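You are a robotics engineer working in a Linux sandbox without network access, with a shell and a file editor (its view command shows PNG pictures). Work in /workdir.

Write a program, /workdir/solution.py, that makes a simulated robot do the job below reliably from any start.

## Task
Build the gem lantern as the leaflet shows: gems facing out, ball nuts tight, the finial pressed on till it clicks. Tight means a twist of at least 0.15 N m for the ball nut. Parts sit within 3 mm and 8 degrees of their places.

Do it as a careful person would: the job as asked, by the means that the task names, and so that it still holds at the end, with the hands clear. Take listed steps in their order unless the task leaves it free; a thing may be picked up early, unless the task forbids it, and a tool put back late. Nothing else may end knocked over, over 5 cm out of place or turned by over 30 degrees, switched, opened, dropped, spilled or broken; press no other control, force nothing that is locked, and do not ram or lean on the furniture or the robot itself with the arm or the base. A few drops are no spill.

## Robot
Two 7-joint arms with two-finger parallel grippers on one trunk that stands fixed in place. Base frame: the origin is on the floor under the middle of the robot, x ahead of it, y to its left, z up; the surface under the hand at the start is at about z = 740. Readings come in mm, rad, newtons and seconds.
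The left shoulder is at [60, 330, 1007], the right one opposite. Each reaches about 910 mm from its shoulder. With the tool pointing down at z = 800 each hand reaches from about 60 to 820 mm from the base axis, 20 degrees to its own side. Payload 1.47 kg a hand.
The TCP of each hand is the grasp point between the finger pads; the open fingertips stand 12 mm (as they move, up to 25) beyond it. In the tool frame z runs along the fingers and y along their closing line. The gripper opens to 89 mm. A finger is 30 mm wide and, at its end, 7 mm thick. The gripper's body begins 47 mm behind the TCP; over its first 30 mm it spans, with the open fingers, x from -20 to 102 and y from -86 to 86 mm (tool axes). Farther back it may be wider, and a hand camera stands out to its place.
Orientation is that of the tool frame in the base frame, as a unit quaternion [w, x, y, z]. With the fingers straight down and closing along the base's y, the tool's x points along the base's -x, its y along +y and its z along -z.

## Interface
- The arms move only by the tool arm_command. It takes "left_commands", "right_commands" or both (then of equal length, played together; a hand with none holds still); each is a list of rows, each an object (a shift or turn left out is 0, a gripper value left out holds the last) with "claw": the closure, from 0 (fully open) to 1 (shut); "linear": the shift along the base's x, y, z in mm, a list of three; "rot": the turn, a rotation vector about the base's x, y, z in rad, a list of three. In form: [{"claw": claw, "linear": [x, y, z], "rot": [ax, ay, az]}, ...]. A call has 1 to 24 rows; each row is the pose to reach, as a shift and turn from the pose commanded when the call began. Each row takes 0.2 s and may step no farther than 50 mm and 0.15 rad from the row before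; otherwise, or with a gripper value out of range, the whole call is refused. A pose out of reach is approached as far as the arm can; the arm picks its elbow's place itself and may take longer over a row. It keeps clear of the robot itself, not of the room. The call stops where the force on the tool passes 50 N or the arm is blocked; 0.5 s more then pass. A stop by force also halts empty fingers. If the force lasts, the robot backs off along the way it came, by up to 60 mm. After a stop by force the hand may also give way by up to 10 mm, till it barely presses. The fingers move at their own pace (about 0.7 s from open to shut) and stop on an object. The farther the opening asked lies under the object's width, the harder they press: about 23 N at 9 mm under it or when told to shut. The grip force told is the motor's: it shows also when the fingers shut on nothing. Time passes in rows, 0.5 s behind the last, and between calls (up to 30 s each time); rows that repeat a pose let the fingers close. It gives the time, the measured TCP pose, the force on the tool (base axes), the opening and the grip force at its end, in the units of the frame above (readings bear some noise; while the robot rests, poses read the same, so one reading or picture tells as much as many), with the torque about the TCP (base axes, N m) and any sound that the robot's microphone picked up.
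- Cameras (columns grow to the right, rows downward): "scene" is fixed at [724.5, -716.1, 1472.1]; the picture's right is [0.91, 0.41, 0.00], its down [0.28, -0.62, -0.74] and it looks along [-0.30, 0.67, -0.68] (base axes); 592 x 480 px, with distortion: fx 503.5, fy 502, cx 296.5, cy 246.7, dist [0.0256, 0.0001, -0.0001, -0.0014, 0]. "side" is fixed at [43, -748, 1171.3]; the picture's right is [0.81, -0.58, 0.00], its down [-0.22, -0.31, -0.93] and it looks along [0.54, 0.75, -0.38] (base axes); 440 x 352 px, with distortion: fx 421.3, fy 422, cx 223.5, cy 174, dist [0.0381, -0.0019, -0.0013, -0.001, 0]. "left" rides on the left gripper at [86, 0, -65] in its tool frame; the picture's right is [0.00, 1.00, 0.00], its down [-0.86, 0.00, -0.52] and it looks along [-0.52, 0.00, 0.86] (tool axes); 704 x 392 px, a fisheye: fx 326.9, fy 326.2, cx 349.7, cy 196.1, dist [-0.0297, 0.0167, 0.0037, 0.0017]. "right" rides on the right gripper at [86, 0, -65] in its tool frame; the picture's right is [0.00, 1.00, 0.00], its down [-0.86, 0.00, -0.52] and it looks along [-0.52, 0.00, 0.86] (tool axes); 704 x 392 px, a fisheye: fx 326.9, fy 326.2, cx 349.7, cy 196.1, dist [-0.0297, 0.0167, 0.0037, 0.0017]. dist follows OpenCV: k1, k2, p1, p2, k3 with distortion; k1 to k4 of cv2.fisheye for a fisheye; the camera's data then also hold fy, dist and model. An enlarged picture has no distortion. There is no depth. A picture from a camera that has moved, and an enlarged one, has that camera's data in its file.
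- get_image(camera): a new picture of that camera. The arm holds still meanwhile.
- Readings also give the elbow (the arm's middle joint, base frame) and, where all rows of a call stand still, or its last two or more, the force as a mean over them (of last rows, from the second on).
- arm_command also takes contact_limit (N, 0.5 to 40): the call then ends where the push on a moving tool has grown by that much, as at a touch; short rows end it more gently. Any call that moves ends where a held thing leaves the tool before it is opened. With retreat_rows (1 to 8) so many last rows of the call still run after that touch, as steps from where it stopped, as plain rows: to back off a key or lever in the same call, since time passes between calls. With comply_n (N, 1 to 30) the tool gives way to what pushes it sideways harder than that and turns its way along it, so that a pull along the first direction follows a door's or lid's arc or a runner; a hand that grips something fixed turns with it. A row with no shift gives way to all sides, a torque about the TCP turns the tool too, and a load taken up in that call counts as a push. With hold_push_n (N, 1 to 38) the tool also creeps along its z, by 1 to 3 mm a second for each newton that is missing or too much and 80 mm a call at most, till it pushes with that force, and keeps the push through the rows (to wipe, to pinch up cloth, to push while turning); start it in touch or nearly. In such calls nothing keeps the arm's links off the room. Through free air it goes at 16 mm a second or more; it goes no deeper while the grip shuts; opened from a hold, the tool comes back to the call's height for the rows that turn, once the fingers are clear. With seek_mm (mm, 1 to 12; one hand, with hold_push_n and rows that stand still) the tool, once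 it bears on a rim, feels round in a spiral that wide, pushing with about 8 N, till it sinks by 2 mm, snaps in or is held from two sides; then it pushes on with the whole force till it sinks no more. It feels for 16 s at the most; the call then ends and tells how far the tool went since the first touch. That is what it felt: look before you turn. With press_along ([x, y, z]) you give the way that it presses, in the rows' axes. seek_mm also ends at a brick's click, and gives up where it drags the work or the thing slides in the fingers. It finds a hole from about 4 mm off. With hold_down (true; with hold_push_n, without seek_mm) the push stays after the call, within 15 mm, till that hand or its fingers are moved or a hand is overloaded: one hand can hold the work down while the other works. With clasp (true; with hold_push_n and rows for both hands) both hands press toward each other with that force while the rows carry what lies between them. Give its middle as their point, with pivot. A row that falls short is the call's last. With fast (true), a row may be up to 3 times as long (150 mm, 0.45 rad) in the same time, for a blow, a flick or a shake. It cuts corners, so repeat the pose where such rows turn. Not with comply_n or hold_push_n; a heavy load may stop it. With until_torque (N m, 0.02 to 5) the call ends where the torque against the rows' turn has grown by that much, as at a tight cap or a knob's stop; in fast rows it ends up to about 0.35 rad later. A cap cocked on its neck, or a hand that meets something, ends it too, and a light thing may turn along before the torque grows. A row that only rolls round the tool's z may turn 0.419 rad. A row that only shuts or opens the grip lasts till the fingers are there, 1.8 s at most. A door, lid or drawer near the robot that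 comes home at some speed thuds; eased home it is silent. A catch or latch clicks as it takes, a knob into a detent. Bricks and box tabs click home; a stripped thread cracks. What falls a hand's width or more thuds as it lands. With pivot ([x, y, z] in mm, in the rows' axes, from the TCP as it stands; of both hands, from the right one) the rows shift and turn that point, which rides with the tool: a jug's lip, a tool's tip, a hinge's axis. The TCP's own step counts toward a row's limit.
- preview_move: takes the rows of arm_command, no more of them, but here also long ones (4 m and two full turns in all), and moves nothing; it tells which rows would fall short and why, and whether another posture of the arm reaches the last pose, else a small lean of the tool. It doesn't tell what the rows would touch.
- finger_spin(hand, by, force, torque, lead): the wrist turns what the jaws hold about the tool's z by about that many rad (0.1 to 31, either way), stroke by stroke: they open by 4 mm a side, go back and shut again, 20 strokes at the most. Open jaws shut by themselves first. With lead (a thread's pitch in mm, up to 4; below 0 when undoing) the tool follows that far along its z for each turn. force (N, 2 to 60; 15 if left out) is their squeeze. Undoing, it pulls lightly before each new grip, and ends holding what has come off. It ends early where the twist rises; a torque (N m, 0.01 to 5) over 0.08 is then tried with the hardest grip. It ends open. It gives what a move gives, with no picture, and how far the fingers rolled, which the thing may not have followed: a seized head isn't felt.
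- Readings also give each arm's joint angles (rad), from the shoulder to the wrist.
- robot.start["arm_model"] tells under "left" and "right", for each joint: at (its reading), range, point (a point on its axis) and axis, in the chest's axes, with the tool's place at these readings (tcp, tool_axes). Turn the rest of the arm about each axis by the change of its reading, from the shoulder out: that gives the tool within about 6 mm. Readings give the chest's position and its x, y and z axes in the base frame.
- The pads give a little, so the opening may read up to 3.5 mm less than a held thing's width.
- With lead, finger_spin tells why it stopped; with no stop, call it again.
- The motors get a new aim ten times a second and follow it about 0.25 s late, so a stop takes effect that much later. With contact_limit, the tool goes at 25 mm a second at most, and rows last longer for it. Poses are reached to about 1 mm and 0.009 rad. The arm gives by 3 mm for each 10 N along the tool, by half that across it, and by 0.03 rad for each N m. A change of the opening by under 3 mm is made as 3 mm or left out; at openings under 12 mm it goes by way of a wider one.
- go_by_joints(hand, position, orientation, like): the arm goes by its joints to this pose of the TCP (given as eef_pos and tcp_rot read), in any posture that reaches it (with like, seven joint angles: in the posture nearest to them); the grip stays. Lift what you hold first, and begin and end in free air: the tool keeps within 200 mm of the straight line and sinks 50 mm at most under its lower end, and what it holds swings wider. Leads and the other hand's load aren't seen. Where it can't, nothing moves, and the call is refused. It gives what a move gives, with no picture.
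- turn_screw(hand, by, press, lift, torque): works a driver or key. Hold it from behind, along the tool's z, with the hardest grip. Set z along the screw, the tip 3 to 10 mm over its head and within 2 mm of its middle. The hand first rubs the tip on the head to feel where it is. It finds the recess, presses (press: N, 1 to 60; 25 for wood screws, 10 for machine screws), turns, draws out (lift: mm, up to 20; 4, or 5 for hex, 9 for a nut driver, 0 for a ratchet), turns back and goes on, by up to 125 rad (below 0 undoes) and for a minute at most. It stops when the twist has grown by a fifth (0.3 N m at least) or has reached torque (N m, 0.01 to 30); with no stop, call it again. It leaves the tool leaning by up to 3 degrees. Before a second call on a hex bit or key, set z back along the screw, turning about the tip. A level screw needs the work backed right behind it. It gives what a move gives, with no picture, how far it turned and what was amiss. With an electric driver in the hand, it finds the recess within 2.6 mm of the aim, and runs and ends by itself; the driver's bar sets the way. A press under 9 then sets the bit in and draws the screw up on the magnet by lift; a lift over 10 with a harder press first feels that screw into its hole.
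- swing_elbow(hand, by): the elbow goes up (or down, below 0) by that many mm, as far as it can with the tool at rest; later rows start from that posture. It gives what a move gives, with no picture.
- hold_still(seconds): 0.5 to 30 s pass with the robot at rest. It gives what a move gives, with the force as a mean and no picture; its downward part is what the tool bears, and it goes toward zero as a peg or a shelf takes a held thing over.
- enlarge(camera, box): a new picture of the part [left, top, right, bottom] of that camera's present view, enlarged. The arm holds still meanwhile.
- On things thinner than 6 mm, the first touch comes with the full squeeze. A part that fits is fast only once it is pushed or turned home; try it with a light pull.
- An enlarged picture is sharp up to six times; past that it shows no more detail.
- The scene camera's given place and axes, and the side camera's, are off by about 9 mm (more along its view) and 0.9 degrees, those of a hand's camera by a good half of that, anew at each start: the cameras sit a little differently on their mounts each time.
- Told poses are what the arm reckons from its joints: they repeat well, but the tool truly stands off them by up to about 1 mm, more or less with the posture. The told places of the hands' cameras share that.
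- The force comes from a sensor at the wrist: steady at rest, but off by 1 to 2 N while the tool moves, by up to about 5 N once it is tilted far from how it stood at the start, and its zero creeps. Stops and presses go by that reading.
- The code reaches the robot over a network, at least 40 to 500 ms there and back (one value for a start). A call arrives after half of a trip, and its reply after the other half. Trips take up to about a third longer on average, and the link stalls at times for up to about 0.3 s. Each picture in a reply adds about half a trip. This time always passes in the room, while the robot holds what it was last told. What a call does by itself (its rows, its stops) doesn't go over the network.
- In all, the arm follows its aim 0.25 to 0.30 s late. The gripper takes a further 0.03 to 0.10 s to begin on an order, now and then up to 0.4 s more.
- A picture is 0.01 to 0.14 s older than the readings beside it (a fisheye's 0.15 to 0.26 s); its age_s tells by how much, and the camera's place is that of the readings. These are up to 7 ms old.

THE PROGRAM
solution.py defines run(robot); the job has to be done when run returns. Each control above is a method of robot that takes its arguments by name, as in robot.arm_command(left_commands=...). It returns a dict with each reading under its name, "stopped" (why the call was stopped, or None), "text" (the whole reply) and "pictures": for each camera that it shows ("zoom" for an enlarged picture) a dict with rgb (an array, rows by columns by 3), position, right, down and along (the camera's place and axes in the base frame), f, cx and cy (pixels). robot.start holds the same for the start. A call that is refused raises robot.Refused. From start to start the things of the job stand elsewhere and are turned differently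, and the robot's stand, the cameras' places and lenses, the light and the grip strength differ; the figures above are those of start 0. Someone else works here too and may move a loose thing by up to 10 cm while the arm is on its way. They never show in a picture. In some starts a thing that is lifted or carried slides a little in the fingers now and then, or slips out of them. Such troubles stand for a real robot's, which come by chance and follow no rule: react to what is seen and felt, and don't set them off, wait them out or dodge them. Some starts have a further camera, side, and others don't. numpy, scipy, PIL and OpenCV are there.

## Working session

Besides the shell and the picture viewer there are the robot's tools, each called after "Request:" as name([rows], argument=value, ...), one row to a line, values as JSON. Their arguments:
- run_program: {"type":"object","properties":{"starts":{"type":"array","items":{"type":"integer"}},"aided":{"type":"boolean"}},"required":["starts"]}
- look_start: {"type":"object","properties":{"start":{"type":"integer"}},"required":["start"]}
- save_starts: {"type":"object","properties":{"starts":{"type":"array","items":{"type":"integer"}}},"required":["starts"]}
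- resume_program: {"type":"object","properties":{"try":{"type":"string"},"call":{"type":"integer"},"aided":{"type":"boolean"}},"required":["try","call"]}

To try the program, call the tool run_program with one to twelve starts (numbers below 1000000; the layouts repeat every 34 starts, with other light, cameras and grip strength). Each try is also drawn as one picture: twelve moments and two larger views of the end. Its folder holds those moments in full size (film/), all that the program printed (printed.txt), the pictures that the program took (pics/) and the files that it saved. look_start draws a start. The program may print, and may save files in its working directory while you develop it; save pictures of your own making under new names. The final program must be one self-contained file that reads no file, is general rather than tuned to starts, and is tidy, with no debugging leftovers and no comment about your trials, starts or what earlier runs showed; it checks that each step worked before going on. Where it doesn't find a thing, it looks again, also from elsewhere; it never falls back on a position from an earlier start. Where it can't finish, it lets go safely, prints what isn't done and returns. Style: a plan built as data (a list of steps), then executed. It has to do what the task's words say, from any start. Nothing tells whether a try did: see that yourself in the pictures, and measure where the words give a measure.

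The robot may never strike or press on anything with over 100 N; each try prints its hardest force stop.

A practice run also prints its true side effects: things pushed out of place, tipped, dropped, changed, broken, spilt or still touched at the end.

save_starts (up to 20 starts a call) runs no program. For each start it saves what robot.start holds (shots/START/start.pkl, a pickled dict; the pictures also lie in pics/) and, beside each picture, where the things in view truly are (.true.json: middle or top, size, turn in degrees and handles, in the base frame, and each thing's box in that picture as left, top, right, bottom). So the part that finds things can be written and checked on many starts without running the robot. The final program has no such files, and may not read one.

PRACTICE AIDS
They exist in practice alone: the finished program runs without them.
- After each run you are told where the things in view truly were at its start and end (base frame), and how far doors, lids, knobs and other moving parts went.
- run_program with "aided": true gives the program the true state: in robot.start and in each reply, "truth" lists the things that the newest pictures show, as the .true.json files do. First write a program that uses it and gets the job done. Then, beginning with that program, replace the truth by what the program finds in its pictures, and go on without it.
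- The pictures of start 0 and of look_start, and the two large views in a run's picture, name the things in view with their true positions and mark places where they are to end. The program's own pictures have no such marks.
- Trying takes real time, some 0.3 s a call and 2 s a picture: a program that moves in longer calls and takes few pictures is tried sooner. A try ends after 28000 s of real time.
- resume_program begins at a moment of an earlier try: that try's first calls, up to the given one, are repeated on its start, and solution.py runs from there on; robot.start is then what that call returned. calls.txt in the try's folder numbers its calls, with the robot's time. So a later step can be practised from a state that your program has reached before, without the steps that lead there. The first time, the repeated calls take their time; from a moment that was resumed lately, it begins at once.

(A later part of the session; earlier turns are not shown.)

```bash
cd /workdir && cat src/d_scene.py
```

```text
# ---------------------------------------------------------------- the table and what is on it

CELL = 2.0
GRID = np.stack(np.meshgrid(np.arange(-100, 1200, CELL), np.arange(-800, 800, CELL), indexing="ij"), -1)
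MIDDLE = np.array([480.0, -30.0])


def cells(points):
    at = np.round((points[..., :2] - GRID[0, 0]) / CELL).astype(int)
    return np.clip(at[..., 0], 0, GRID.shape[0] - 1), np.clip(at[..., 1], 0, GRID.shape[1] - 1)


def footprint(solids, frame, origin=GRID[0, 0], size=GRID.shape[:2]):
    mask = np.zeros(size, np.uint8)
    for solid in solids:
        at = (apply(frame, solid.corners)[:, 1::-1] - origin[::-1]) * 16 / CELL
        cv2.fillConvexPoly(mask, cv2.convexHull(at.astype(np.int32)), 1, shift=4)
    return mask


def grown(image, by):
    size = 2 * int(round(by / CELL)) + 1
    return cv2.dilate(image, cv2.getStructuringElement(cv2.MORPH_ELLIPSE, (size, size)))


def clutter(views):
    """A plan of the table: 0 where some picture sees it bare, 1 where none does."""
    points = np.dstack([GRID, np.full(GRID.shape[:2], TABLE + 8)])
    least = np.ones(GRID.shape[:2], np.float32)
    for view in views:
        least = np.fmin(least, norm(view.hues(points)))
    return np.clip((least - 0.05) / 0.07, 0, 1)


class Room:
    """The heights of the things, widened by three margins."""
    MARGINS = (2, 6, 14)

    def __init__(self, cover):
        top = np.zeros(GRID.shape[:2], np.float32)
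        for shape, frame in cover:
            for solid in shape.solids:
                at = np.nonzero(footprint([solid], frame))
                planes, levels = solid.planes @ inverse(frame), apply(frame, solid.corners)[:, 2]
                up = planes[planes[:, 2] > 0.05]
                roof = (-(GRID[at] @ up[:, :2].T + up[:, 3]) / up[:, 2]).min(1)
                top[at] = np.maximum(top[at], np.clip(roof, levels.min(), levels.max()))
        self.maps = [np.maximum(grown(top, margin) + margin / 2, TABLE + 1) - 2 for margin in self.MARGINS]

    def around(self, points):
        """The widest margin that the points keep from all things; 0 if they meet one."""
        at = cells(points)
        return max([m for m, top in zip(self.MARGINS, self.maps) if np.all(points[..., 2] > top[at])], default=0)


def hue_shares(views, points, cover):
    """For each hue, the share of the points that show it."""
    hues = np.vstack([view.hues(points[None])[0][view.shows(points, cover)] for view in views])
    nearest = norm(hues[:, None] - np.array(list(HUES.values()))).argmin(1)
    return {hue: np.sum(nearest == k) / max(len(nearest), 1) for k, hue in enumerate(HUES)}


def core(shape):
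    """Points spread through a shape's largest solid."""
    corners = max((solid.corners for solid in shape.solids), key=lambda c: np.ptp(c, axis=0).prod())
    return np.vstack([corners.mean(0) + k * (corners - corners.mean(0)) for k in (0.3, 0.5, 0.7)])


def moved(thing):
    """A thing's frame by parameters: a shift, a turn about the vertical, and two tilts, first about its x."""
    pivot = shift(*thing.middle) @ turn(z=heading(thing.frame[:3, 0]))
    local = inverse(pivot) @ thing.frame
    return lambda x: shift(*x[:3]) @ pivot @ turn(z=x[3]) @ turn(*x[4:6]) @ local


class Scene:
    """Where the things are."""

    def __init__(self, shoulders):
        self.things = [Thing(kind, turn(z=90), lost=True, vague=kind is FINIAL) for kind in STOCK]
        self.base = self.things[STOCK.index(BASE)]
        for kind, (part, slots) in RACKED.items():
            self.things += [Thing(part, turn(z=90) @ slot, self.things[STOCK.index(kind)]) for slot in slots]
        self.within_reach = np.min([norm(GRID - s[:2]) for s in shoulders], 0) < 1000
        self.within_reach &= (GRID[..., 0] > 150) & (np.abs(GRID[..., 1]) < 640)
        self.bare = np.zeros(GRID.shape[:2], np.uint8)

    def riders(self, carrier):
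        return [thing for thing in self.things if thing.on is carrier]

    def loose(self, kind):
        return [thing for thing in self.things if thing.kind is kind and thing.on is not self.base and thing.known]

    def host(self, seat):
        return self.things[STOCK.index(seat.host)]

    def place(self, seat):
        return self.host(seat).frame @ seat.frame if seat.host else seat.frame

    def occupant(self, seat):
        parts = [t for t in self.riders(self.host(seat)) if t.kind is seat.kind and t.known]
        return next((part for part in parts if norm((part.frame - self.place(seat))[:3, 3]) < 15), None)

    def cover(self, *but):
        return [(t.kind.shape, t.frame) for t in self.things if t.known and t not in but]

    def put(self, thing, frame):
        """Gives a thing a new frame; what it carries goes along."""
        for rider in self.riders(thing):
            rider.frame = frame @ inverse(thing.frame) @ rider.frame
        thing.frame = frame

    def carry(self, thing, frame, on):
        """Notes that the robot has taken a thing elsewhere; its old place is bare now."""
        if not thing.on:
            self.bare |= grown(footprint(thing.kind.shape.solids, thing.frame), 8)
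        self.put(thing, frame)
        thing.on = on

    def lose(self, thing):
        """Marks a thing as lost, and with it the rack that may have taken it along."""
        for each in (thing, thing.on or thing):
            each.lost = each.vague = True

    def missing(self):
        return [thing.kind.name for thing in self.things if thing.lost]

    def measure(self, thing, views, span=5.0, level=0.0):
        """Fits a thing to the views. Gives its frame, and the share of its outline that was found.

        It may be off by span to the side, and by level in height.
        """
        kind, cover = thing.kind, self.cover(thing)
        sightings = [Sighting(view, kind.shape, moved(thing), cover, shade=kind.shade) for view in views]
        step = max(1.0, span / 6)
        swing = np.degrees(step / max(norm(thing.corners[:, :2] - thing.middle[:2]).max(), 15)) * 1.5
        round_ = abs(thing.frame[2, 2]) > 0.98 and kind.period < 45
        leaning, askew = thing.upright and kind is PANE, not thing.upright and kind in OTHER_END and len(views) > 1
        x = search(sightings, np.zeros(6), (0, span, step), (1, span, step), (3, 0 if round_ else 3 * swing, swing),
                   (4, 4 * leaning * (span > 4), 2))
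        spread = [5, 5, 5, 10, 10, 10] if askew else [5, 5, level, 0 if round_ else 10, 2 * leaning, 0]
        x, share = fit(sightings, x, spread, (1.5 * step, 1.2, 0.8, 0.5, 0.4))
        return moved(thing)(x), share

    def recognise(self, thing, views):
        """Finds out from close views how a lost thing rests near its frame."""
        kind, spot = thing.kind, shift(*thing.middle[:2], TABLE) @ turn(z=heading(thing.frame[:3, 2]))
        frames = [spot @ turn(z=yaw) @ rest for rest in kind.rests for yaw in range(0, 360, 45 if lean(rest) % 180 else 360)]
        fits = [self.measure(Thing(kind, frame), views, 10) for frame in [thing.frame, *frames]]
        note("rests", kind.name, [(round(lean(f)), round(share, 2)) for f, share in fits])
        frame, share = max(fits, key=lambda entry: entry[1] - lean(entry[0]) / 3000)
        if share > 0.5:
            thing.frame, thing.lost, thing.vague = frame, False, False
            if kind is PANE:
                self.turn_gems(thing, views[-1])

    @staticmethod
    def turn_gems(pane, view):
        """Notes which of its faces a pane has its gems on; tells whether that is news."""
        facing = apply(inverse(pane.frame), view.frame[:3, 3])[1] > 0
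        near_face = pane.frame @ turn(z=0 if facing else 180)
        news = facing != (Sighting(view, GEMS, lambda x: near_face).strength(None) > 0.11)
        note(" gems", facing, Sighting(view, GEMS, lambda x: near_face).strength(None))
        pane.frame = pane.frame @ turn(z=180 * news)
        return news

    def likeness(self, thing, view):
        """A map of a view: 1 where it turns from the ground's hue to a thing's, -1 where not, 0 if it cannot tell."""
        rack, unlike, alike = np.zeros((3, *view.chroma.shape[:2]), np.uint8)
        hue = thing.hue or thing.kind.hues[0]
        for other in [other for other in self.things if other.known]:
            mask = rack if other.kind in RACKED else alike if hue == (other.hue or other.kind.hues[0]) else unlike
            for solid in other.kind.shape.solids:
                outline = view.project(apply(other.frame, solid.corners)).clip(-5000, 5000)
                cv2.fillConvexPoly(mask, cv2.convexHull(outline.astype(np.int32)), 1)
        ground, own = rack * complex(*HUES["wood"]), complex(*HUES[hue])
        change = ((view.chroma - view.table) @ [1, 1j] - ground) * np.exp(-1j * np.angle(own - ground))
        excess = np.minimum(change.real, 2.5 * abs(own) - change.real) - abs(change.imag) / 2 - 0.3 * abs(own) ** 2 - 0.04
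        return cv2.GaussianBlur((np.clip(30 * excess, unlike - 1.0, 1) * (1 - alike)).astype(np.float32), (0, 0), 2)

    def tumbled(self, thing, views):
        """The frame near a thing's last one, at any tilt, in which it covers most of its hue in the views."""
        shape, random = thing.kind.shape, np.random.default_rng(0)
        views = [view for view in views if view.inside(view.project(thing.middle), 30)]
        views = sorted(views, key=lambda view: norm(view.frame[:3, 3] - thing.middle))[:5]
        maps, size = [self.likeness(thing, view) for view in views], np.ptp(shape.corners, axis=0)
        points = size * random.uniform(-0.5, 0.5, (120, 3))
        poses = random.uniform([-110, -110, -60, 0, 0, -180], [110, 110, 0, 360, 95, 180], (15000, 6))
        poses[:, :3] += thing.middle
        for scale in np.geomspace(0.5, 0.02, 20):
            turns = Rotation.from_euler("ZYZ", poses[:, 3:], degrees=True).as_matrix()
            poses[:, 2] = np.maximum(poses[:, 2], TABLE + np.abs(turns[:, 2]) @ size / 2)
            cloud = poses[:, None, :3] + points @ turns.transpose(0, 2, 1)
            score = np.zeros(len(poses))
            for view, like in zip(views, maps):
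                at, sight = view.project(cloud).astype(np.float32), poses[:, :3] - view.frame[:3, 3]
                area = np.abs(np.einsum("ni,nij->nj", sight, turns)) @ (size.min() / size) / norm(sight)
                score += area * cv2.remap(like, at[..., 0], at[..., 1], cv2.INTER_LINEAR).mean(1) / len(views)
            best = np.argsort(-score)[:150]
            frame = shift(*poses[best[0], :3])
            frame[:3, :3] = turns[best[0]]
            poses = np.repeat(poses[best], 15, 0) + scale * random.normal(0, [30, 30, 20, 40, 30, 30], (2250, 6))
        frame = frame @ shift(*-shape.middle)
        return min(2 * score.max(), 0.55), frame @ OTHER_END[thing.kind] if lean(frame) > 90 else frame

    def proposals(self, thing, plan):
        """The frames at which a thing's footprint stands out most in the plan."""
        found, kind, shape = [], thing.kind, thing.kind.shape
        for rest in kind.rests if thing.vague else kind.rests[:1]:
            period = 360 if lean(rest) % 180 else kind.period if kind.period >= 90 else 1
            yaws = np.arange(-45, 46, 3) if kind is LEAFLET else np.arange(0, period, min(15, 360 / kind.shape.radius))
            size = 2 * int((norm(apply(rest, kind.shape.corners)[:, :2]).max() + 12) / CELL) + 1
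            best, best_yaw = np.full(plan.shape, -1.0), np.zeros(plan.shape)
            for yaw in yaws:
                inside = footprint(shape.solids, turn(z=yaw) @ rest, np.full(2, -CELL * (size // 2)), (size, size))
                rim = grown(inside, 8) - grown(inside, 2)
                response = cv2.filter2D(plan, -1, (inside / inside.sum() - rim / rim.sum()).astype(np.float32))
                best_yaw[response > best] = yaw
                best = np.maximum(best, response)
            peaks = np.nonzero((best == ndimage.maximum_filter(best, 15)) & (best > 0.3) & self.within_reach)
            found += [(best[at], shift(*GRID[at], TABLE) @ turn(z=best_yaw[at]) @ rest) for at in zip(*peaks)]
        return sorted(found, key=lambda entry: -entry[0])

    def clearest(self, trial, views, but):
        """The three views that show a thing best."""
        points, cover = apply(trial.frame, core(trial.kind.shape)), self.cover(*but)
        clear = [(view.shows(points, cover).mean(), view) for view in views]
        clear.sort(key=lambda entry: norm(entry[1].frame[:3, 3] - trial.middle) / (entry[0] + 0.01) ** 2)
        return [view for part, view in clear[:3] if part > 0.4 * clear[0][0]]

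    def judge(self, thing, frame, views):
        """How well the views agree with a lost thing at this frame, and its better frame."""
        kind, trial = thing.kind, Thing(thing.kind, frame)
        views = self.clearest(trial, views, [thing])
        if not views:
            return 0.0, frame
        shares = hue_shares(views, apply(frame, core(kind.shape)), self.cover())
        colour = 1 if kind is PANE else sum(shares[hue] for hue in kind.hues)
        if colour < 0.3:
            return 0.0, frame
        fits = [self.measure(trial, [view]) for view in views]
        frame = max(fits, key=lambda entry: entry[1])[0]
        for rider in self.riders(thing):
            fits.append(self.measure(Thing(rider.kind, frame @ inverse(thing.frame) @ rider.frame), views[:1]))
        return np.mean([share for _, share in fits]) * min(1.0, colour + 0.3), frame

    def find(self, thing, views, plan):
        """Looks for a lost thing where it was, and wherever no known thing stands."""
        kind, plan = thing.kind, plan.copy()
        for shape, frame in self.cover():
            plan[grown(footprint(shape.solids, frame), 2) > 0] = 0
        judged = [(*self.judge(thing, thing.frame, views), 0.6)] if thing.frame[2, 3] > 0 else []
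        proposals = self.proposals(thing, plan)[:8 * len(kind.rests)]
        if kind in OTHER_END:
            response, frame = self.tumbled(thing, views)
            proposals += [(response, frame), (response, frame @ turn(z=180 if kind is PANE else 45))]
        for response, frame in proposals:
            if self.riders(thing):
                frame = frame @ turn(z=-round(heading((inverse(thing.frame) @ frame)[:3, 0]) / kind.period) * kind.period)
            if all(response > score * earlier for score, _, earlier in judged):
                judged.append((*self.judge(thing, frame, views), response))
        note(kind.name, [(round(s, 2), round(r, 2), f[:2, 3].round().tolist(), round(lean(f))) for s, f, r in judged if s > 0])
        score, frame, response = max(judged, key=lambda entry: entry[0] * entry[2], default=(0, None, 0))
        if score * response > 0.2:
            if norm(apply(frame, kind.shape.middle) - thing.middle) > 15 or lean(frame) > 10:
                thing.on = None
            self.put(thing, frame)
            thing.lost, thing.vague = False, thing.vague and not thing.on

    def update(self, views):
        """Looks for all lost things in new views of the table."""
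        plan = clutter(views)
        self.bare = (plan < 0.5).astype(np.uint8)
        for thing in self.things:
            if thing.lost:
                self.find(thing, views, plan)
        for pane in self.loose(PANE):
            if not pane.hue:
                points = apply(pane.frame, [[x, 0, z] for x in range(-30, 31, 6) for z in (50, 60, 70, 80, 90)])
                pane.hue = max(PANE.hues, key=hue_shares(views, points, self.cover(pane)).get)

    def clearance(self, *but):
        """For each cell, how far the table is bare all round it."""
        free = self.bare.copy()
        for thing in but:
            free |= grown(footprint(thing.kind.shape.solids, thing.frame), 8)
        for shape, frame in self.cover(*but):
            free[footprint(shape.solids, frame) > 0] = 0
        return CELL * cv2.distanceTransform(free, cv2.DIST_L2, 5)

    def free_spots(self, radius):
        """Places on the bare table with room around them, the roomiest in the robot's middle first."""
        room = self.clearance() - radius
        worth = np.where(room > 12, np.minimum(room, 55) - 0.25 * norm(GRID - MIDDLE), -np.inf)
        while worth.max() > -np.inf:
            spot = GRID[np.unravel_index(worth.argmax(), worth.shape)]
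            worth[norm(GRID - spot) < 60] = -np.inf
            yield spot
```

```bash
cd /workdir && cat src/e_grasp.py src/g_plan.py src/y_note.py src/z_rec.py
```

```text
# ---------------------------------------------------------------- choosing grasps

PITCHES = (0, 15, 30, 45, 55, -15, -35, -45)
CROWDING = {0: np.inf, 2: 3.0, 6: 0.7, 14: 0.0}


@dataclass
class Seat:
    """A part's place on a host or the table. It enters its mates depth above there, and is clear at hover."""
    kind: Kind
    frame: np.ndarray
    depth: float = 0.0
    hover: float = 25.0
    mates: tuple = ()
    hue: str = None
    host: Kind = BASE

    @property
    def spins(self):
        """The turns about its own axis that leave the part as good in this seat."""
        if self.kind is BASE:
            return [0]
        return range(0, 360, self.kind.period if self.kind.period > 30 else 15)


@dataclass
class Grasp:
    hand: Hand
    thing: Thing
    in_hand: np.ndarray
    width: float
    other_end: bool = False         # a part with like ends is to stand on what was its head
    cost: float = 0.0
    taken_at: np.ndarray = None

    @property
    def tool(self):
        return self.thing.frame @ (OTHER_END[self.thing.kind] if self.other_end else np.eye(4)) @ inverse(self.in_hand)

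    @property
    def opening(self):
        return min(self.width + 16, FULL_OPENING)

    def rise(self, tool):
        """How far the open hand has to rise from this frame to be well clear of the thing."""
        tips = apply(tool, jaws(round(self.opening)).corners)[:, 2].min()
        return apply(tool @ self.in_hand, self.thing.kind.shape.corners)[:, 2].max() + 25 - tips

    @property
    def above(self):
        return self.hand.raised(self.tool, self.rise(self.tool))


def strain(hand, tool, rise):
    """How ill the arm can take a pose and rise from it; infinite if it cannot."""
    reach = min(hand.reach_left(tool) - 3, hand.reach_left(shift(z=rise) @ tool))
    if reach < 7 or lean(tool) < 120:
        return np.inf
    twist = abs(hand.winding(tool) - 180)
    return 5 * np.exp(-reach / 20) + 2 * (twist / 148) ** 4 + (180 - lean(tool)) / 15 if twist < 148 else np.inf


def crowding(room, tool, openings):
    return CROWDING[room.around(apply(tool, np.vstack([gripper(round(w)).skin for w in openings])))]


def holds(kind, frame):
    """The ways to hold a part as it stands or lies: its frame in the tool's, and the grip."""
    upright, lowest = lean(frame) < 10, apply(frame, kind.shape.corners)[:, 2].min()
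    for grip in GRIPS[kind]:
        point = apply(frame, [0, grip.off_middle, grip.height])
        room_below = grip.height - grip.floor if upright else np.clip(point[2] - lowest - 1.2, 0.8, 12)
        for way, pitch, off_centre in itertools.product(grip.ways, PITCHES, (12.5,) if upright else (12.5, 6)):
            closing = frame[:3, :3] @ unit(way)
            if abs(closing[2]) < (0.35 if grip.width > 70 else 0.12):
                level = turn(z=heading(closing) - 90) @ turn(x=np.degrees(np.arcsin(closing[2])))
                sine, cosine = np.sin(np.radians(pitch)), np.cos(np.radians(pitch))
                depth = (room_below - abs(sine) * (15.25 - abs(off_centre * sine))) / cosine
                tool = shift(*point) @ level @ turn(y=pitch) @ DOWN @ shift(off_centre * sine, 0, depth - fingertip(grip.width))
                if depth > 1.5 or kind is PANE:
                    yield inverse(tool) @ frame, grip


def grasps(hands, thing, room):
    """The grasps that the arms can take, best first."""
    found, kind = [], thing.kind
    ends = [thing.frame] + ([thing.frame @ OTHER_END[kind]] if kind in OTHER_END and lean(thing.frame) > 60 else [])
    for other_end, frame in enumerate(ends):
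        for (in_hand, grip), hand in itertools.product(holds(kind, frame), hands):
            grasp = Grasp(hand, thing, in_hand, grip.width, bool(other_end))
            grasp.cost = strain(hand, grasp.tool, grasp.rise(grasp.tool))
            if grasp.cost < np.inf:
                grasp.cost += crowding(room, grasp.tool, (grip.width, grasp.opening))
            if grasp.cost < np.inf:
                found.append(grasp)
    return sorted(found, key=lambda grasp: grasp.cost)


def best_setting(grasp, seat, scene, room):
    """The cost of the best way to set a part in a seat with this grasp, and its turn there."""
    hand, best, winding = grasp.hand, (np.inf, 0), grasp.hand.winding(grasp.tool)
    for spin in seat.spins:
        tool = scene.place(seat) @ turn(z=spin) @ inverse(grasp.in_hand)
        cost = strain(hand, tool, max(seat.hover, grasp.rise(tool) - 8)) if lean(tool) >= 120 else np.inf
        if cost < best[0]:
            cost += abs(hand.winding(tool) - winding) / 400
            cost += 0.6 * (1 - hand.side * tool[1, 0] + 0.3 * hand.side * tool[1, 2]) if seat.host else 0
        if cost < best[0]:
            best = min(best, (cost + crowding(room, tool, (grasp.width, grasp.width + 10)), spin))
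    return best


def best_transfer(options, seat, scene, room):
    """Of these grasps, the one that takes its thing straight to a seat best, after its cost."""
    best = (np.inf, None)
    for grasp in options:
        if grasp.cost < best[0]:
            cost = grasp.cost + best_setting(grasp, seat, scene, room)[0]
            if cost < best[0]:
                best = (cost, grasp)
    return best


def stopovers(thing, scene):
    """Seats on the bare table, in each way that a thing can rest there; for a pane, the rack's free slots."""
    kind = thing.kind
    if kind is PANE:
        for slot, yaw in itertools.product(RACKED[PANE_RACK][1], (0, 180)):
            seat = Seat(PANE, slot @ turn(z=yaw), 12, 40, (PANE_RACK,), host=PANE_RACK)
            if scene.host(seat).known and scene.occupant(seat) in (None, thing):
                yield seat
        return
    for spot in itertools.islice(scene.free_spots(norm(kind.shape.corners[:, :2]).max() + 5), 4):
        for rest in kind.rests[-1:] if kind is FINIAL else kind.rests[:1 if thing.upright else 2]:
            for yaw in (0, 90, 180, 270) if lean(rest) else (0,):
                yield Seat(kind, shift(*spot, TABLE + 2) @ turn(z=yaw) @ rest, host=None)


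def best_stopover(options, scene, room, onward, limit=np.inf):
    """The best of these grasps to take their thing to a stopover, and the stopover, after the cost.

    onward gives the cost of going on with the thing as it stands there. Together they stay under limit.
    """
    best = (limit, None, None)
    for stopover in stopovers(options[0].thing, scene) if options else ():
        cost, grasp = best_transfer(options, stopover, scene, room)
        if cost < best[0]:
            cost += onward(Thing(stopover.kind, scene.place(stopover), hue=grasp.thing.hue))
        if cost < best[0]:
            best = (cost, grasp, stopover)
    return best


def next_transfer(hands, seat, scene):
    """The grasp to go on with to fill a seat, and the stopover if the part cannot go there directly.

    A fallen part is first stood up again, in two turns if need be, also if it is only in the way.
    """
    def ready(thing):
        return thing.hue == seat.hue and (thing.upright or thing.kind is FINIAL)

    def onward(thing, room):
        if ready(thing):
            return 2 + best_transfer(grasps(hands, thing, room), seat, scene, room)[0]
        return 30 + min((grasp.cost for grasp in grasps(hands, thing, room)), default=np.inf)

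    held, choices = [hand.grasp for hand in hands if hand.grasp], []
    for thing in [held[0].thing] if held else [t for t in scene.loose(seat.kind) if t.hue == seat.hue or not t.upright]:
        room = Room(scene.cover(thing))
        choices.append((held or grasps(hands, thing, room), room, ready(thing)))
    best = min(((*best_transfer(options, seat, scene, room), None) for options, room, direct in choices if direct),
               key=lambda entry: entry[0], default=(np.inf, None, None))
    if best[0] > (13 if seat.kind is FINIAL else 8):
        for options, room, _ in choices:
            found = best_stopover(options, scene, room, functools.partial(onward, room=room), best[0])
            best = found if found[1] else best
    note("plan", seat.kind.name, best[0], best[1] and (best[1].hand.name, best[1].width, round(180 - lean(best[1].tool))),
         best[2] and (scene.place(best[2])[:2, 3].round(), round(lean(best[2].frame))))
    return best[1:]


# ---------------------------------------------------------------- the plan

SEATS = [Seat(HOLDER, shift(z=18), 5, 30, (BASE,)),
         Seat(CANDLE, shift(z=22.5), 27.5, 53, (HOLDER,)),
         *(Seat(POST, shift(x, y, 14), 114.3, 139, (BASE,)) for x, y in RODS),
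         *(Seat(PANE, turn(z=side) @ shift(0, 44, 18), 96, 133, (POST,), hue)
           for side, hue in ((0, "pink"), (90, "teal"), (270, "teal"), (180, "pink"))),
         Seat(TOP, shift(z=114), 14.3, 39, (BASE, POST)),
         *(Seat(NUT, shift(x, y, 119), 9.3, 34, (BASE, TOP)) for x, y in RODS),
         Seat(DOME, shift(z=127), 6, 36, (TOP,)),
         Seat(FINIAL, shift(z=162), 9, 34, (DOME,))]

FASTENINGS = {NUT: ("tighten", Builder.tighten), FINIAL: ("press home", Builder.press)}

PLAN = [("find the things", Builder.find_things, ()),
        ("bring the base within reach", Builder.fetch_base, ()),
        ("make room around the base", Builder.make_room, ()),
        *((f"{verb} a {seat.kind.name}", action, (seat,)) for seat in SEATS
          for verb, action in [("fit", Builder.fit_part), FASTENINGS.get(seat.kind, (None, None))] if action),
        ("take the hands away", Builder.withdraw, ())]
TRIES = len(BEARINGS)


def carry_out(builder, action, arguments):
    """Does one step, trying again after a trouble; gives the last trouble if it stays undone."""
    for builder.attempt in range(TRIES):
        try:
            if builder.attempt:
                builder.recover()
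            return action(builder, *arguments)
        except Trouble as trouble:
            note("TROUBLE", builder.hands[0].readings["t"], trouble)
            last = trouble
    return last


def run(robot):
    builder = Builder(robot)
    for k, (name, action, arguments) in enumerate(PLAN):
        trouble = carry_out(builder, action, arguments)
        if trouble:
            print(f"Could not {name}: {trouble}.")
            print("Not done:", "; ".join(step[0] for step in PLAN[k:-1]) or name)
            carry_out(builder, Builder.withdraw, ())
            return
    print("The lantern is built.")


NOTE = []
def note(*a):
    np.set_printoptions(precision=2, suppress=True, linewidth=200)
    NOTE.append(' '.join(str(round(float(v),2)) if isinstance(v,(float,np.floating)) else str(v) for v in a).replace('np.float64','').replace('np.float32',''))
_DBG=[0]
def debug(sights,x):
    ims={}
    for s in sights:
        im=ims.setdefault(id(s.view),s.view.rgb[...,::-1].copy())
        for p in s.sample(x)[1]: cv2.circle(im,(int(round(p[0]*16)),int(round(p[1]*16))),12,(0,0,255),-1,cv2.LINE_AA,4)
    _DBG[0]+=1; NOTE[-1]+=' d%03d'%_DBG[0]
    cv2.imwrite('d%03d.jpg'%_DBG[0],np.hstack([cv2.resize(m,(704*m.shape[1]//m.shape[0],704)) for m in ims.values()]))


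import pickle as _pickle, time as _time, base64 as _b64, zlib as _zlib, traceback as _tb
class _Rec:
    def __init__(s,robot):
        s._r=robot; s.start=robot.start; s.Refused=robot.Refused; s.log=[('start',{},s._strip(robot.start))]
    def _strip(s,r):
        r=dict(r); r['pictures']={c:{k:(v if k!='rgb' else v.shape) for k,v in p.items()} for c,p in (r.get('pictures') or {}).items()}; return r
    def __getattr__(s,name):
        def f(**kw):
            try: r=getattr(s._r,name)(**kw)
            except s._r.Refused as e: s.log.append((name,kw,str(e))); raise
            s.log.append((name,kw,s._strip(r))); return r
        return f
def _state(b):
    T=b.scene.things; g=lambda q:q and (b.hands.index(q.hand),T.index(q.thing),q.in_hand.copy(),q.width)
    return dict(things=[(t.kind.name,t.frame.copy(),T.index(t.on) if t.on else None,t.lost,t.hue) for t in T],vague=[t.vague for t in T],bare=np.packbits(b.scene.bare),
        hands=[(h.mount.copy(),h.table.copy(),g(h.grasp)) for h in b.hands],parallax=b.parallax.copy(),latest=g(b.latest))
def _restore(b,st):
    T=b.scene.things; g=lambda q:q and Grasp(b.hands[q[0]],T[q[1]],q[2],q[3])
    for t,(n,f,on,lost,hue) in zip(T,st['things']): t.frame=f.copy(); t.on=None if on is None else T[on]; t.lost=lost; t.hue=hue
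    for t,v in zip(T,st.get('vague') or [t.kind is FINIAL and not t.on for t in T]): t.vague=v
    b.scene.bare=np.unpackbits(st['bare'])[:b.scene.bare.size].reshape(b.scene.bare.shape)
    for h,(m,tb,q) in zip(b.hands,st['hands']): h.mount=m; h.table[:]=tb; h.calibrated=True; h.grasp=g(q)
    b.parallax=st['parallax']; b.latest=g(st.get('latest'))
_run=run; _carry=carry_out; _STEPS=[]; _RESUME=None; _FIRST=0
def carry_out(builder,action,arguments):
    _STEPS.append((len(builder.hands[0].robot.log)-1,_state(builder),_FIRST+len(_STEPS))); note('STEP',_STEPS[-1][2],_STEPS[-1][0],action.__name__,round(_time.process_time()))
    return _carry(builder,action,arguments)
def run(robot):
    global _FIRST
    r=_Rec(robot)
    if _RESUME:
        _FIRST,last,start,st=_pickle.loads(_zlib.decompress(_b64.b64decode(_RESUME)))
        r.start={**start,**robot.start,'pictures':{c:dict(p,rgb=np.zeros(p['rgb'],np.uint8)) for c,p in start['pictures'].items()}}
        r.log[0]=('start',{},r._strip(r.start))
        PLAN[:]=PLAN[_FIRST:last]; init=Builder.__init__
        def again(b,robot): init(b,robot); _restore(b,st)
        Builder.__init__=again
    try: _run(r)
    except Exception: note('CRASH',_tb.format_exc()); raise
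    finally:
        _pickle.dump(r.log,open('rec.pkl','wb')); _pickle.dump(_STEPS,open('steps.pkl','wb'))
        if 'NOTE' in globals(): open('notes.txt','w').write('\n'.join(NOTE)+'\n')
```

```bash
cd /workdir && sed -n 1,290p src/f_build.py
```

```text
# ---------------------------------------------------------------- building

HIGH = 1046.0
LOOKOUTS = np.array([(380, 400), (540, 420), (700, 380), (680, 120), (530, 110), (370, 110)])
LOOKOUT_SHIFTS = ((0, 0), (-45, -70), (-20, 60))
BEARINGS = (100, 65, 135, 85, 115)
WIDE = np.array([[x, y, 100] for x in (-80, 80) for y in (-64, 40)])
PECKS = [np.zeros(3), *circle(0.9, 0, sides=6), *circle(1.8, 0, sides=10)]
BUILT = Shape([block([-62, 62], [-62, 62], [0, 146])])
SLACK = {NUT: 7.8, FINIAL: 7, DOME: 4, POST: 2.3}


def swept(frames, points):
    frames = np.array(frames)
    return np.einsum("fij,pj->fpi", frames[:, :3, :3], points) + frames[:, None, :3, 3]


class Builder:
    def __init__(self, robot):
        readings = dict(robot.start)
        self.hands = [Hand(robot, name, readings) for name in ("left", "right")]
        self.scene = Scene([hand.shoulder for hand in self.hands])
        self.shifts = itertools.cycle(LOOKOUT_SHIFTS)
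        self.parallax = np.zeros(3)
        self.latest, self.attempt = None, 0

    @property
    def clicked(self):
        return any(sound in hand.heard for hand in self.hands for sound in ("snap", "click"))

    def other(self, hand):
        return self.hands[hand is self.hands[0]]

    # -------- getting about

    def route(self, hand, goal):
        """Goals that lead over the things to a goal, no higher than they have to."""
        points, load = gripper(round(hand.opening)).skin[::3], hand.grasp and hand.grasp.thing
        if load:
            part = apply(hand.grasp.in_hand, load.kind.shape.skin)
            points = np.vstack([points, part, part + [0, 0, 10]])
        room, start = Room(self.scene.cover(load)), hand.pose

        def raised(frame, level):
            return hand.raised(frame, level - frame[2, 3])

        def drawn_in(frame, by):
            return shift(*-by * unit(heading(frame[:3, 3] - hand.shoulder))) @ frame

        for margin, inward, level in itertools.product((14, 6), (0, 70, 140), np.arange(goal[2, 3], 1150, 20)):
            goals = [raised(start, level), raised(goal, level)]
            if inward:
                goals[1:1] = [raised(drawn_in(start, inward), level), raised(drawn_in(goal, inward), level)]
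            frames = hand.path(goals, 25, since=1)
            if room.around(swept(frames, points)) >= margin and min(map(hand.reach_left, frames)) > 3:
                return [*goals, goal]
        raise Trouble(f"no free way for the {hand.name} hand")

    def travel(self, hand, goal):
        """Takes the working hand to a goal; the idle one gives way if it has to."""
        if hand.wound:
            self.park(hand)
        goals, idle = self.route(hand, goal), self.other(hand)
        frames, corners = hand.path(goals), gripper(round(FULL_OPENING)).corners
        gap = cKDTree(apply(idle.pose, corners)).query(swept(frames, corners))[0].min()
        if gap < 90 or min((frame[1, 3] - idle.pose[1, 3]) * hand.side for frame in frames) < 60:
            self.park(idle)
        hand.move(*goals)

    def park(self, hand):
        goal = tool_frame([330, 520 * hand.side, HIGH], 180)
        if norm(goal[:3, 3] - hand.pose[:3, 3]) > 10:
            hand.move(*self.route(hand, goal))
        if hand.wound:
            hand.unwind()

    def watch(self, hand, seat):
        """Puts the idle hand where its camera sees a seat from the side, and a pane there not edge on."""
        if hand.wound:
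            self.park(hand)
        room, place, options = Room(self.scene.cover()), self.scene.place(seat), []
        host = self.scene.host(seat).frame
        busy = cKDTree(apply(self.other(hand).pose, gripper(round(FULL_OPENING)).skin))
        for bearing, distance in itertools.product(hand.side * np.arange(60, 141, 10), (350, 390)):
            eye = host[:3, 3] + distance * unit(bearing) + [0, 0, 330]
            tool = tool_frame(eye, bearing + 180, -28) @ shift(*-CAMERA[:3, 3])
            slant = abs(wrap(bearing - heading(host[:3, 0]), 90))
            cost = strain(hand, tool, 0) + crowding(room, tool, [FULL_OPENING]) + distance / 100
            cost += 20 * (busy.query(apply(tool, gripper(round(FULL_OPENING)).corners))[0].min() < 70)
            cost += 5 * (seat.kind is PANE and abs(wrap(heading((tool - place)[:3, 3]) - heading(place[:3, 0]), 180)) < 22)
            cost += abs(abs(bearing) - BEARINGS[self.attempt]) / 25 + abs(slant - 27) / 15
            options.append((cost, len(options), tool))
        tool = min(options)[2]
        if norm(tool[:3, 3] - hand.pose[:3, 3]) > 30 or norm(tool[:3, 0] - hand.pose[:3, 0]) > 0.1:
            hand.move(*self.route(hand, tool))
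        if hand.opening < 80:
            hand.open_to(FULL_OPENING)

    # -------- looking

    def survey(self):
        """Looks for the lost things from above, each time from other places."""
        views, lookouts = [], LOOKOUTS + next(self.shifts)
        for hand in self.hands:
            self.park(hand)
        for hand in [hand for hand in self.hands if not hand.grasp]:
            own = []
            hand.open_to(FULL_OPENING)
            for x, y in lookouts:
                hand.move(tool_frame([x, y * hand.side, HIGH], 180, 15))
                hand.settle()
                if hand.calibrated or hand.calibrate():
                    own.append(hand.look(apply(hand.pose @ CAMERA, WIDE)))
            self.park(hand)
            if not own:
                raise Trouble(f"the {hand.name} camera does not show its fingers clearly")
            hand.learn_table(own)
            views += own
        self.scene.update(views)

    def locate(self, hand, thing, span, views=()):
        """Measures a thing from close by, also in earlier views; it counts as lost if it is not there."""
        hand.settle()
        views = [*views, hand.look(thing.corners)]
        frame, share = self.scene.measure(thing, views, span, level=1.5 * (span < 5))
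        note("see", thing.kind.name, hand.name, frame[:3, 3], (frame - thing.frame)[:3, 3], lean(frame), share)
        debug([Sighting(view, thing.kind.shape, lambda x: frame, self.scene.cover(thing)) for view in views[-1:]], None)
        if share < 0.45:
            self.scene.lose(thing)
            raise Trouble(f"the {thing.kind.name} is no longer where it was")
        self.scene.put(thing, frame)

    def look_from_side(self, grasp):
        """A view of a thing from beside the way to it; of a standing pane from where its gems should be."""
        hand, thing, room = grasp.hand, grasp.thing, Room(self.scene.cover())
        ways = [thing.frame[:3, 1]] if thing.kind is PANE and thing.upright else [grasp.tool[:3, 1], -grasp.tool[:3, 1]]
        for rise, aside, way in itertools.product((25, 70, 120), (85, 65, 45), ways):
            goal = hand.raised(shift(*aside * unit(heading(way))) @ grasp.above, rise)
            if hand.reach_left(goal) > 6 and crowding(room, goal, [hand.opening]) < 1:
                self.travel(hand, goal)
                hand.settle()
                return hand.look(thing.corners)
        raise Trouble(f"the {thing.kind.name} cannot be seen from the side")

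    def examine(self, grasp):
        """Sees from close by how a thing rests."""
        hand, thing = grasp.hand, grasp.thing
        hand.open_to(FULL_OPENING)
        side = self.look_from_side(grasp)
        self.travel(hand, grasp.above)
        hand.settle()
        views = [side, hand.look(thing.corners)]
        self.scene.lose(thing)
        self.scene.recognise(thing, views)
        note("examined", thing.middle, lean(thing.frame))
        debug([Sighting(view, thing.kind.shape, lambda x: thing.frame, self.scene.cover(thing)) for view in views], None)
        if thing.lost:
            raise Trouble(f"the {thing.kind.name} is no longer where it was")

    def align(self, hand, seat, spin, close):
        """Measures the held part against the seat's host with both cameras; gives the tool's seated frame."""
        grasp, host, witness = hand.grasp, self.scene.host(seat), self.other(hand)
        part, target = grasp.thing, self.scene.place(seat) @ turn(z=spin)
        mouth = apply(target, [0, 0, seat.depth])
        kinds = seat.mates if close else (*seat.mates, BASE, TOP)
        guides = [thing for thing in [host, *self.scene.riders(host)] if thing.kind in kinds and thing is not part]
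        points = np.vstack([apply(hand.pose @ grasp.in_hand, part.kind.shape.corners), host.corners])
        if close:
            across = apply(target, part.kind.shape.corners)[:, :2] - mouth[:2]
            points = mouth + np.array([[*(xy + 14 * xy / norm(xy)), z] for xy in across for z in (-22, 32)])
        hand.settle()
        own, side = hand.look(points), witness.look(points)
        side.cover.append((gripper(round(hand.opening)), own.tool))
        pivot, pads = shift(*mouth), shift(z=fingertip(hand.opening) - 12)

        def amiss(x):
            return shift(*x[0:3]) @ pivot @ turn(*x[3:6]) @ inverse(pivot)

        def in_hand(x):
            return pads @ nudge(x[6:12]) @ inverse(pads) @ grasp.in_hand

        def sightings(thing, place):
            cover = self.scene.cover(thing, part) + [(part.kind.shape, own.tool @ grasp.in_hand)] * (thing is not part)
            return [Sighting(view, thing.kind.shape, place, cover, camera, thing.kind.shade, 600 if close else 300)
                    for view, camera in ((own, None), (side, lambda x: shift(*x[12:15]) @ side.frame))]

        held = sightings(part, lambda x: own.tool @ in_hand(x))
        fixed = [sightings(t, lambda x, t=t: amiss(x) @ t.frame) for t in guides]
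        by_own, by_side = [pair[0] for pair in fixed], [pair[1] for pair in fixed]
        x, tilt = np.zeros(15), 0.1 if seat.kind is NUT else 3
        twist = 2 if seat.kind.period in (30, 90) or seat.host is PANE_RACK else 0
        if close:
            x[12:15] = self.parallax
            spread = [1, 1, 1, 0, 0, 0.1, 0.5, 0.2, 0.5, 0.1, 0.1 * tilt, 0.1 * twist, 1, 1, 1]
        else:
            across = 12 + int(abs(side.frame[1, 0]) > abs(side.frame[0, 0]))
            x = search(by_own, x, (0, 5, 0.8), (1, 5, 0.8))
            x, _ = fit(by_own, x, [3, 3, 0, 0, 0, 2] + [0] * 9)
            x = search(by_side, x, (across, 8, 0.8), (14, 8, 0.8))
            x, _ = fit(by_side, x, [0] * 12 + [3, 3, 3])
            x = search(held, x, (6, 10, 0.8), (8, 14, 0.8), (10, 4 * tilt, 1.5))
            spread = [3, 3, 3, 0.2, 0.2, 2, 3, 0.5, 3, 0.3, tilt, twist, 3, 3, 3]
        x, _ = fit(held + by_own + by_side, x, spread)
        shares = [fit(group, x, [1e-3] * 15, (0.4,))[1] for group in (held, held[1:], by_own, by_side)]
        note(" close" if close else " align", x, np.array(shares))
        debug(held + by_own + by_side, x)
        if not close and shares[3] < 0.35:
            self.scene.lose(host)
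            raise Trouble(f"the {host.kind.name} is no longer where it was")
        if not close and shares[0] < 0.45:
            raise Trouble(f"the {part.kind.name} is not seen in the fingers")
        grasp.in_hand, self.parallax = in_hand(x), x[12:15]
        if not close:
            self.scene.put(host, shift(*x[:2]) @ pivot @ turn(z=x[5]) @ inverse(pivot) @ host.frame)
        return amiss(x) @ target @ inverse(own.tool @ grasp.in_hand) @ hand.pose

    # -------- handling

    def reach_for(self, grasp):
        """Brings the open fingers round a thing, by eye."""
        hand, thing = grasp.hand, grasp.thing
        hand.open_to(grasp.opening)
        views = [self.look_from_side(grasp)] if thing.kind is PANE or not thing.upright else []
        self.travel(hand, grasp.above)
        self.locate(hand, thing, 10, views)
        if thing.kind is PANE and thing.upright and self.scene.turn_gems(thing, views[0]):
            raise Trouble("the pane's gems are on its other side")
        hand.move(shift(z=-15) @ grasp.above)
        if hand.feel(shift(z=3) @ grasp.tool, 5, 4):
            hand.move(grasp.above)
            thing.vague = not thing.on
            raise Trouble(f"the fingers met something on their way to the {thing.kind.name}")
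        self.locate(hand, thing, 3, views)
        if thing.kind is PANE and not thing.upright:
            hand.move(shift(z=3) @ grasp.tool)
            hand.feel(shift(z=-3) @ grasp.tool, 2, 0.7)
        else:
            hand.move(grasp.tool)

    def take(self, grasp):
        hand, thing = grasp.hand, grasp.thing
        self.reach_for(grasp)
        hand.open_to(grasp.width - 10)
        note(" grip", hand.opening, hand.force, hand.readings[hand.name + "_grasp_force"], 180 - lean(hand.pose))
        if not -4 < hand.opening - grasp.width < 2.5:
            hand.open_to(grasp.opening)
            thing.vague = not thing.on
            raise Trouble(f"the fingers did not close on the {thing.kind.name}")
        thing.frame, grasp.other_end, grasp.taken_at = grasp.tool @ grasp.in_hand, False, hand.pose
        hand.grasp = self.latest = grasp

    def drag(self, thing):
        """Slides a fallen thing toward the open table, under the shut fingertips."""
        room, clearance = Room(self.scene.cover(thing)), self.scene.clearance(thing)
        skin, spot = apply(thing.frame, thing.kind.shape.skin) + [0, 0, 6], thing.middle
        steps = [step for step in circle(55, 0) if all(room.around(skin + part * step) for part in (0.4, 0.7, 1))]
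        step = max(steps or circle(55, 0), key=lambda step: min(clearance[cells(spot + step)], 80)
                   - 0.25 * norm((spot + step)[:2] - MIDDLE))
        touch = shift(*spot[:2], skin[norm((skin - spot)[:, :2]) < 15, 2].max() - 6)
        options = []
        for hand, yaw, pitch in itertools.product(self.hands, range(0, 360, 30), (0, 30, -30)):
            tool = touch @ tool_frame([0, 0, 0], yaw, pitch) @ shift(15 * np.sign(pitch), 0, -fingertip(0))
            ends = (tool, shift(*step) @ tool)
            options.append((sum(strain(hand, end, 40) + crowding(room, end, [0]) for end in ends), hand, tool))
        cost, hand, tool = min(options, key=lambda entry: entry[0])
        note("drag", thing.kind.name, spot, step, cost, hand.name, len(steps))
        if cost == np.inf:
            raise Trouble(f"the {thing.kind.name} lies out of reach")
        hand.open_to(0)
        self.travel(hand, shift(z=30) @ tool)
        if hand.feel(shift(z=-8) @ tool, 3, 2):
            hand.command([{"linear": (step * k / 24).tolist()} for k in range(1, 25)], hold_push_n=6, press_along=[0, 0, -1])
            thing.frame = shift(*(hand.pose - tool)[:2, 3]) @ thing.frame
        self.scene.lose(thing)
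        self.survey()

    def let_go(self, hand):
        """Opens the hand and lifts it off the part."""
        grasp, hand.grasp = hand.grasp, None
        hand.open_to(hand.opening + 12)
        hand.move(hand.raised(hand.pose, grasp.rise(hand.pose)))

    def set_down(self, hand, seat):
        """Puts the held part on the table."""
        grasp = hand.grasp
        _, spin = best_setting(grasp, seat, self.scene, Room(self.scene.cover(grasp.thing)))
        frame = shift(z=-2) @ seat.frame @ turn(z=spin)
        seated = frame @ inverse(grasp.in_hand)
```

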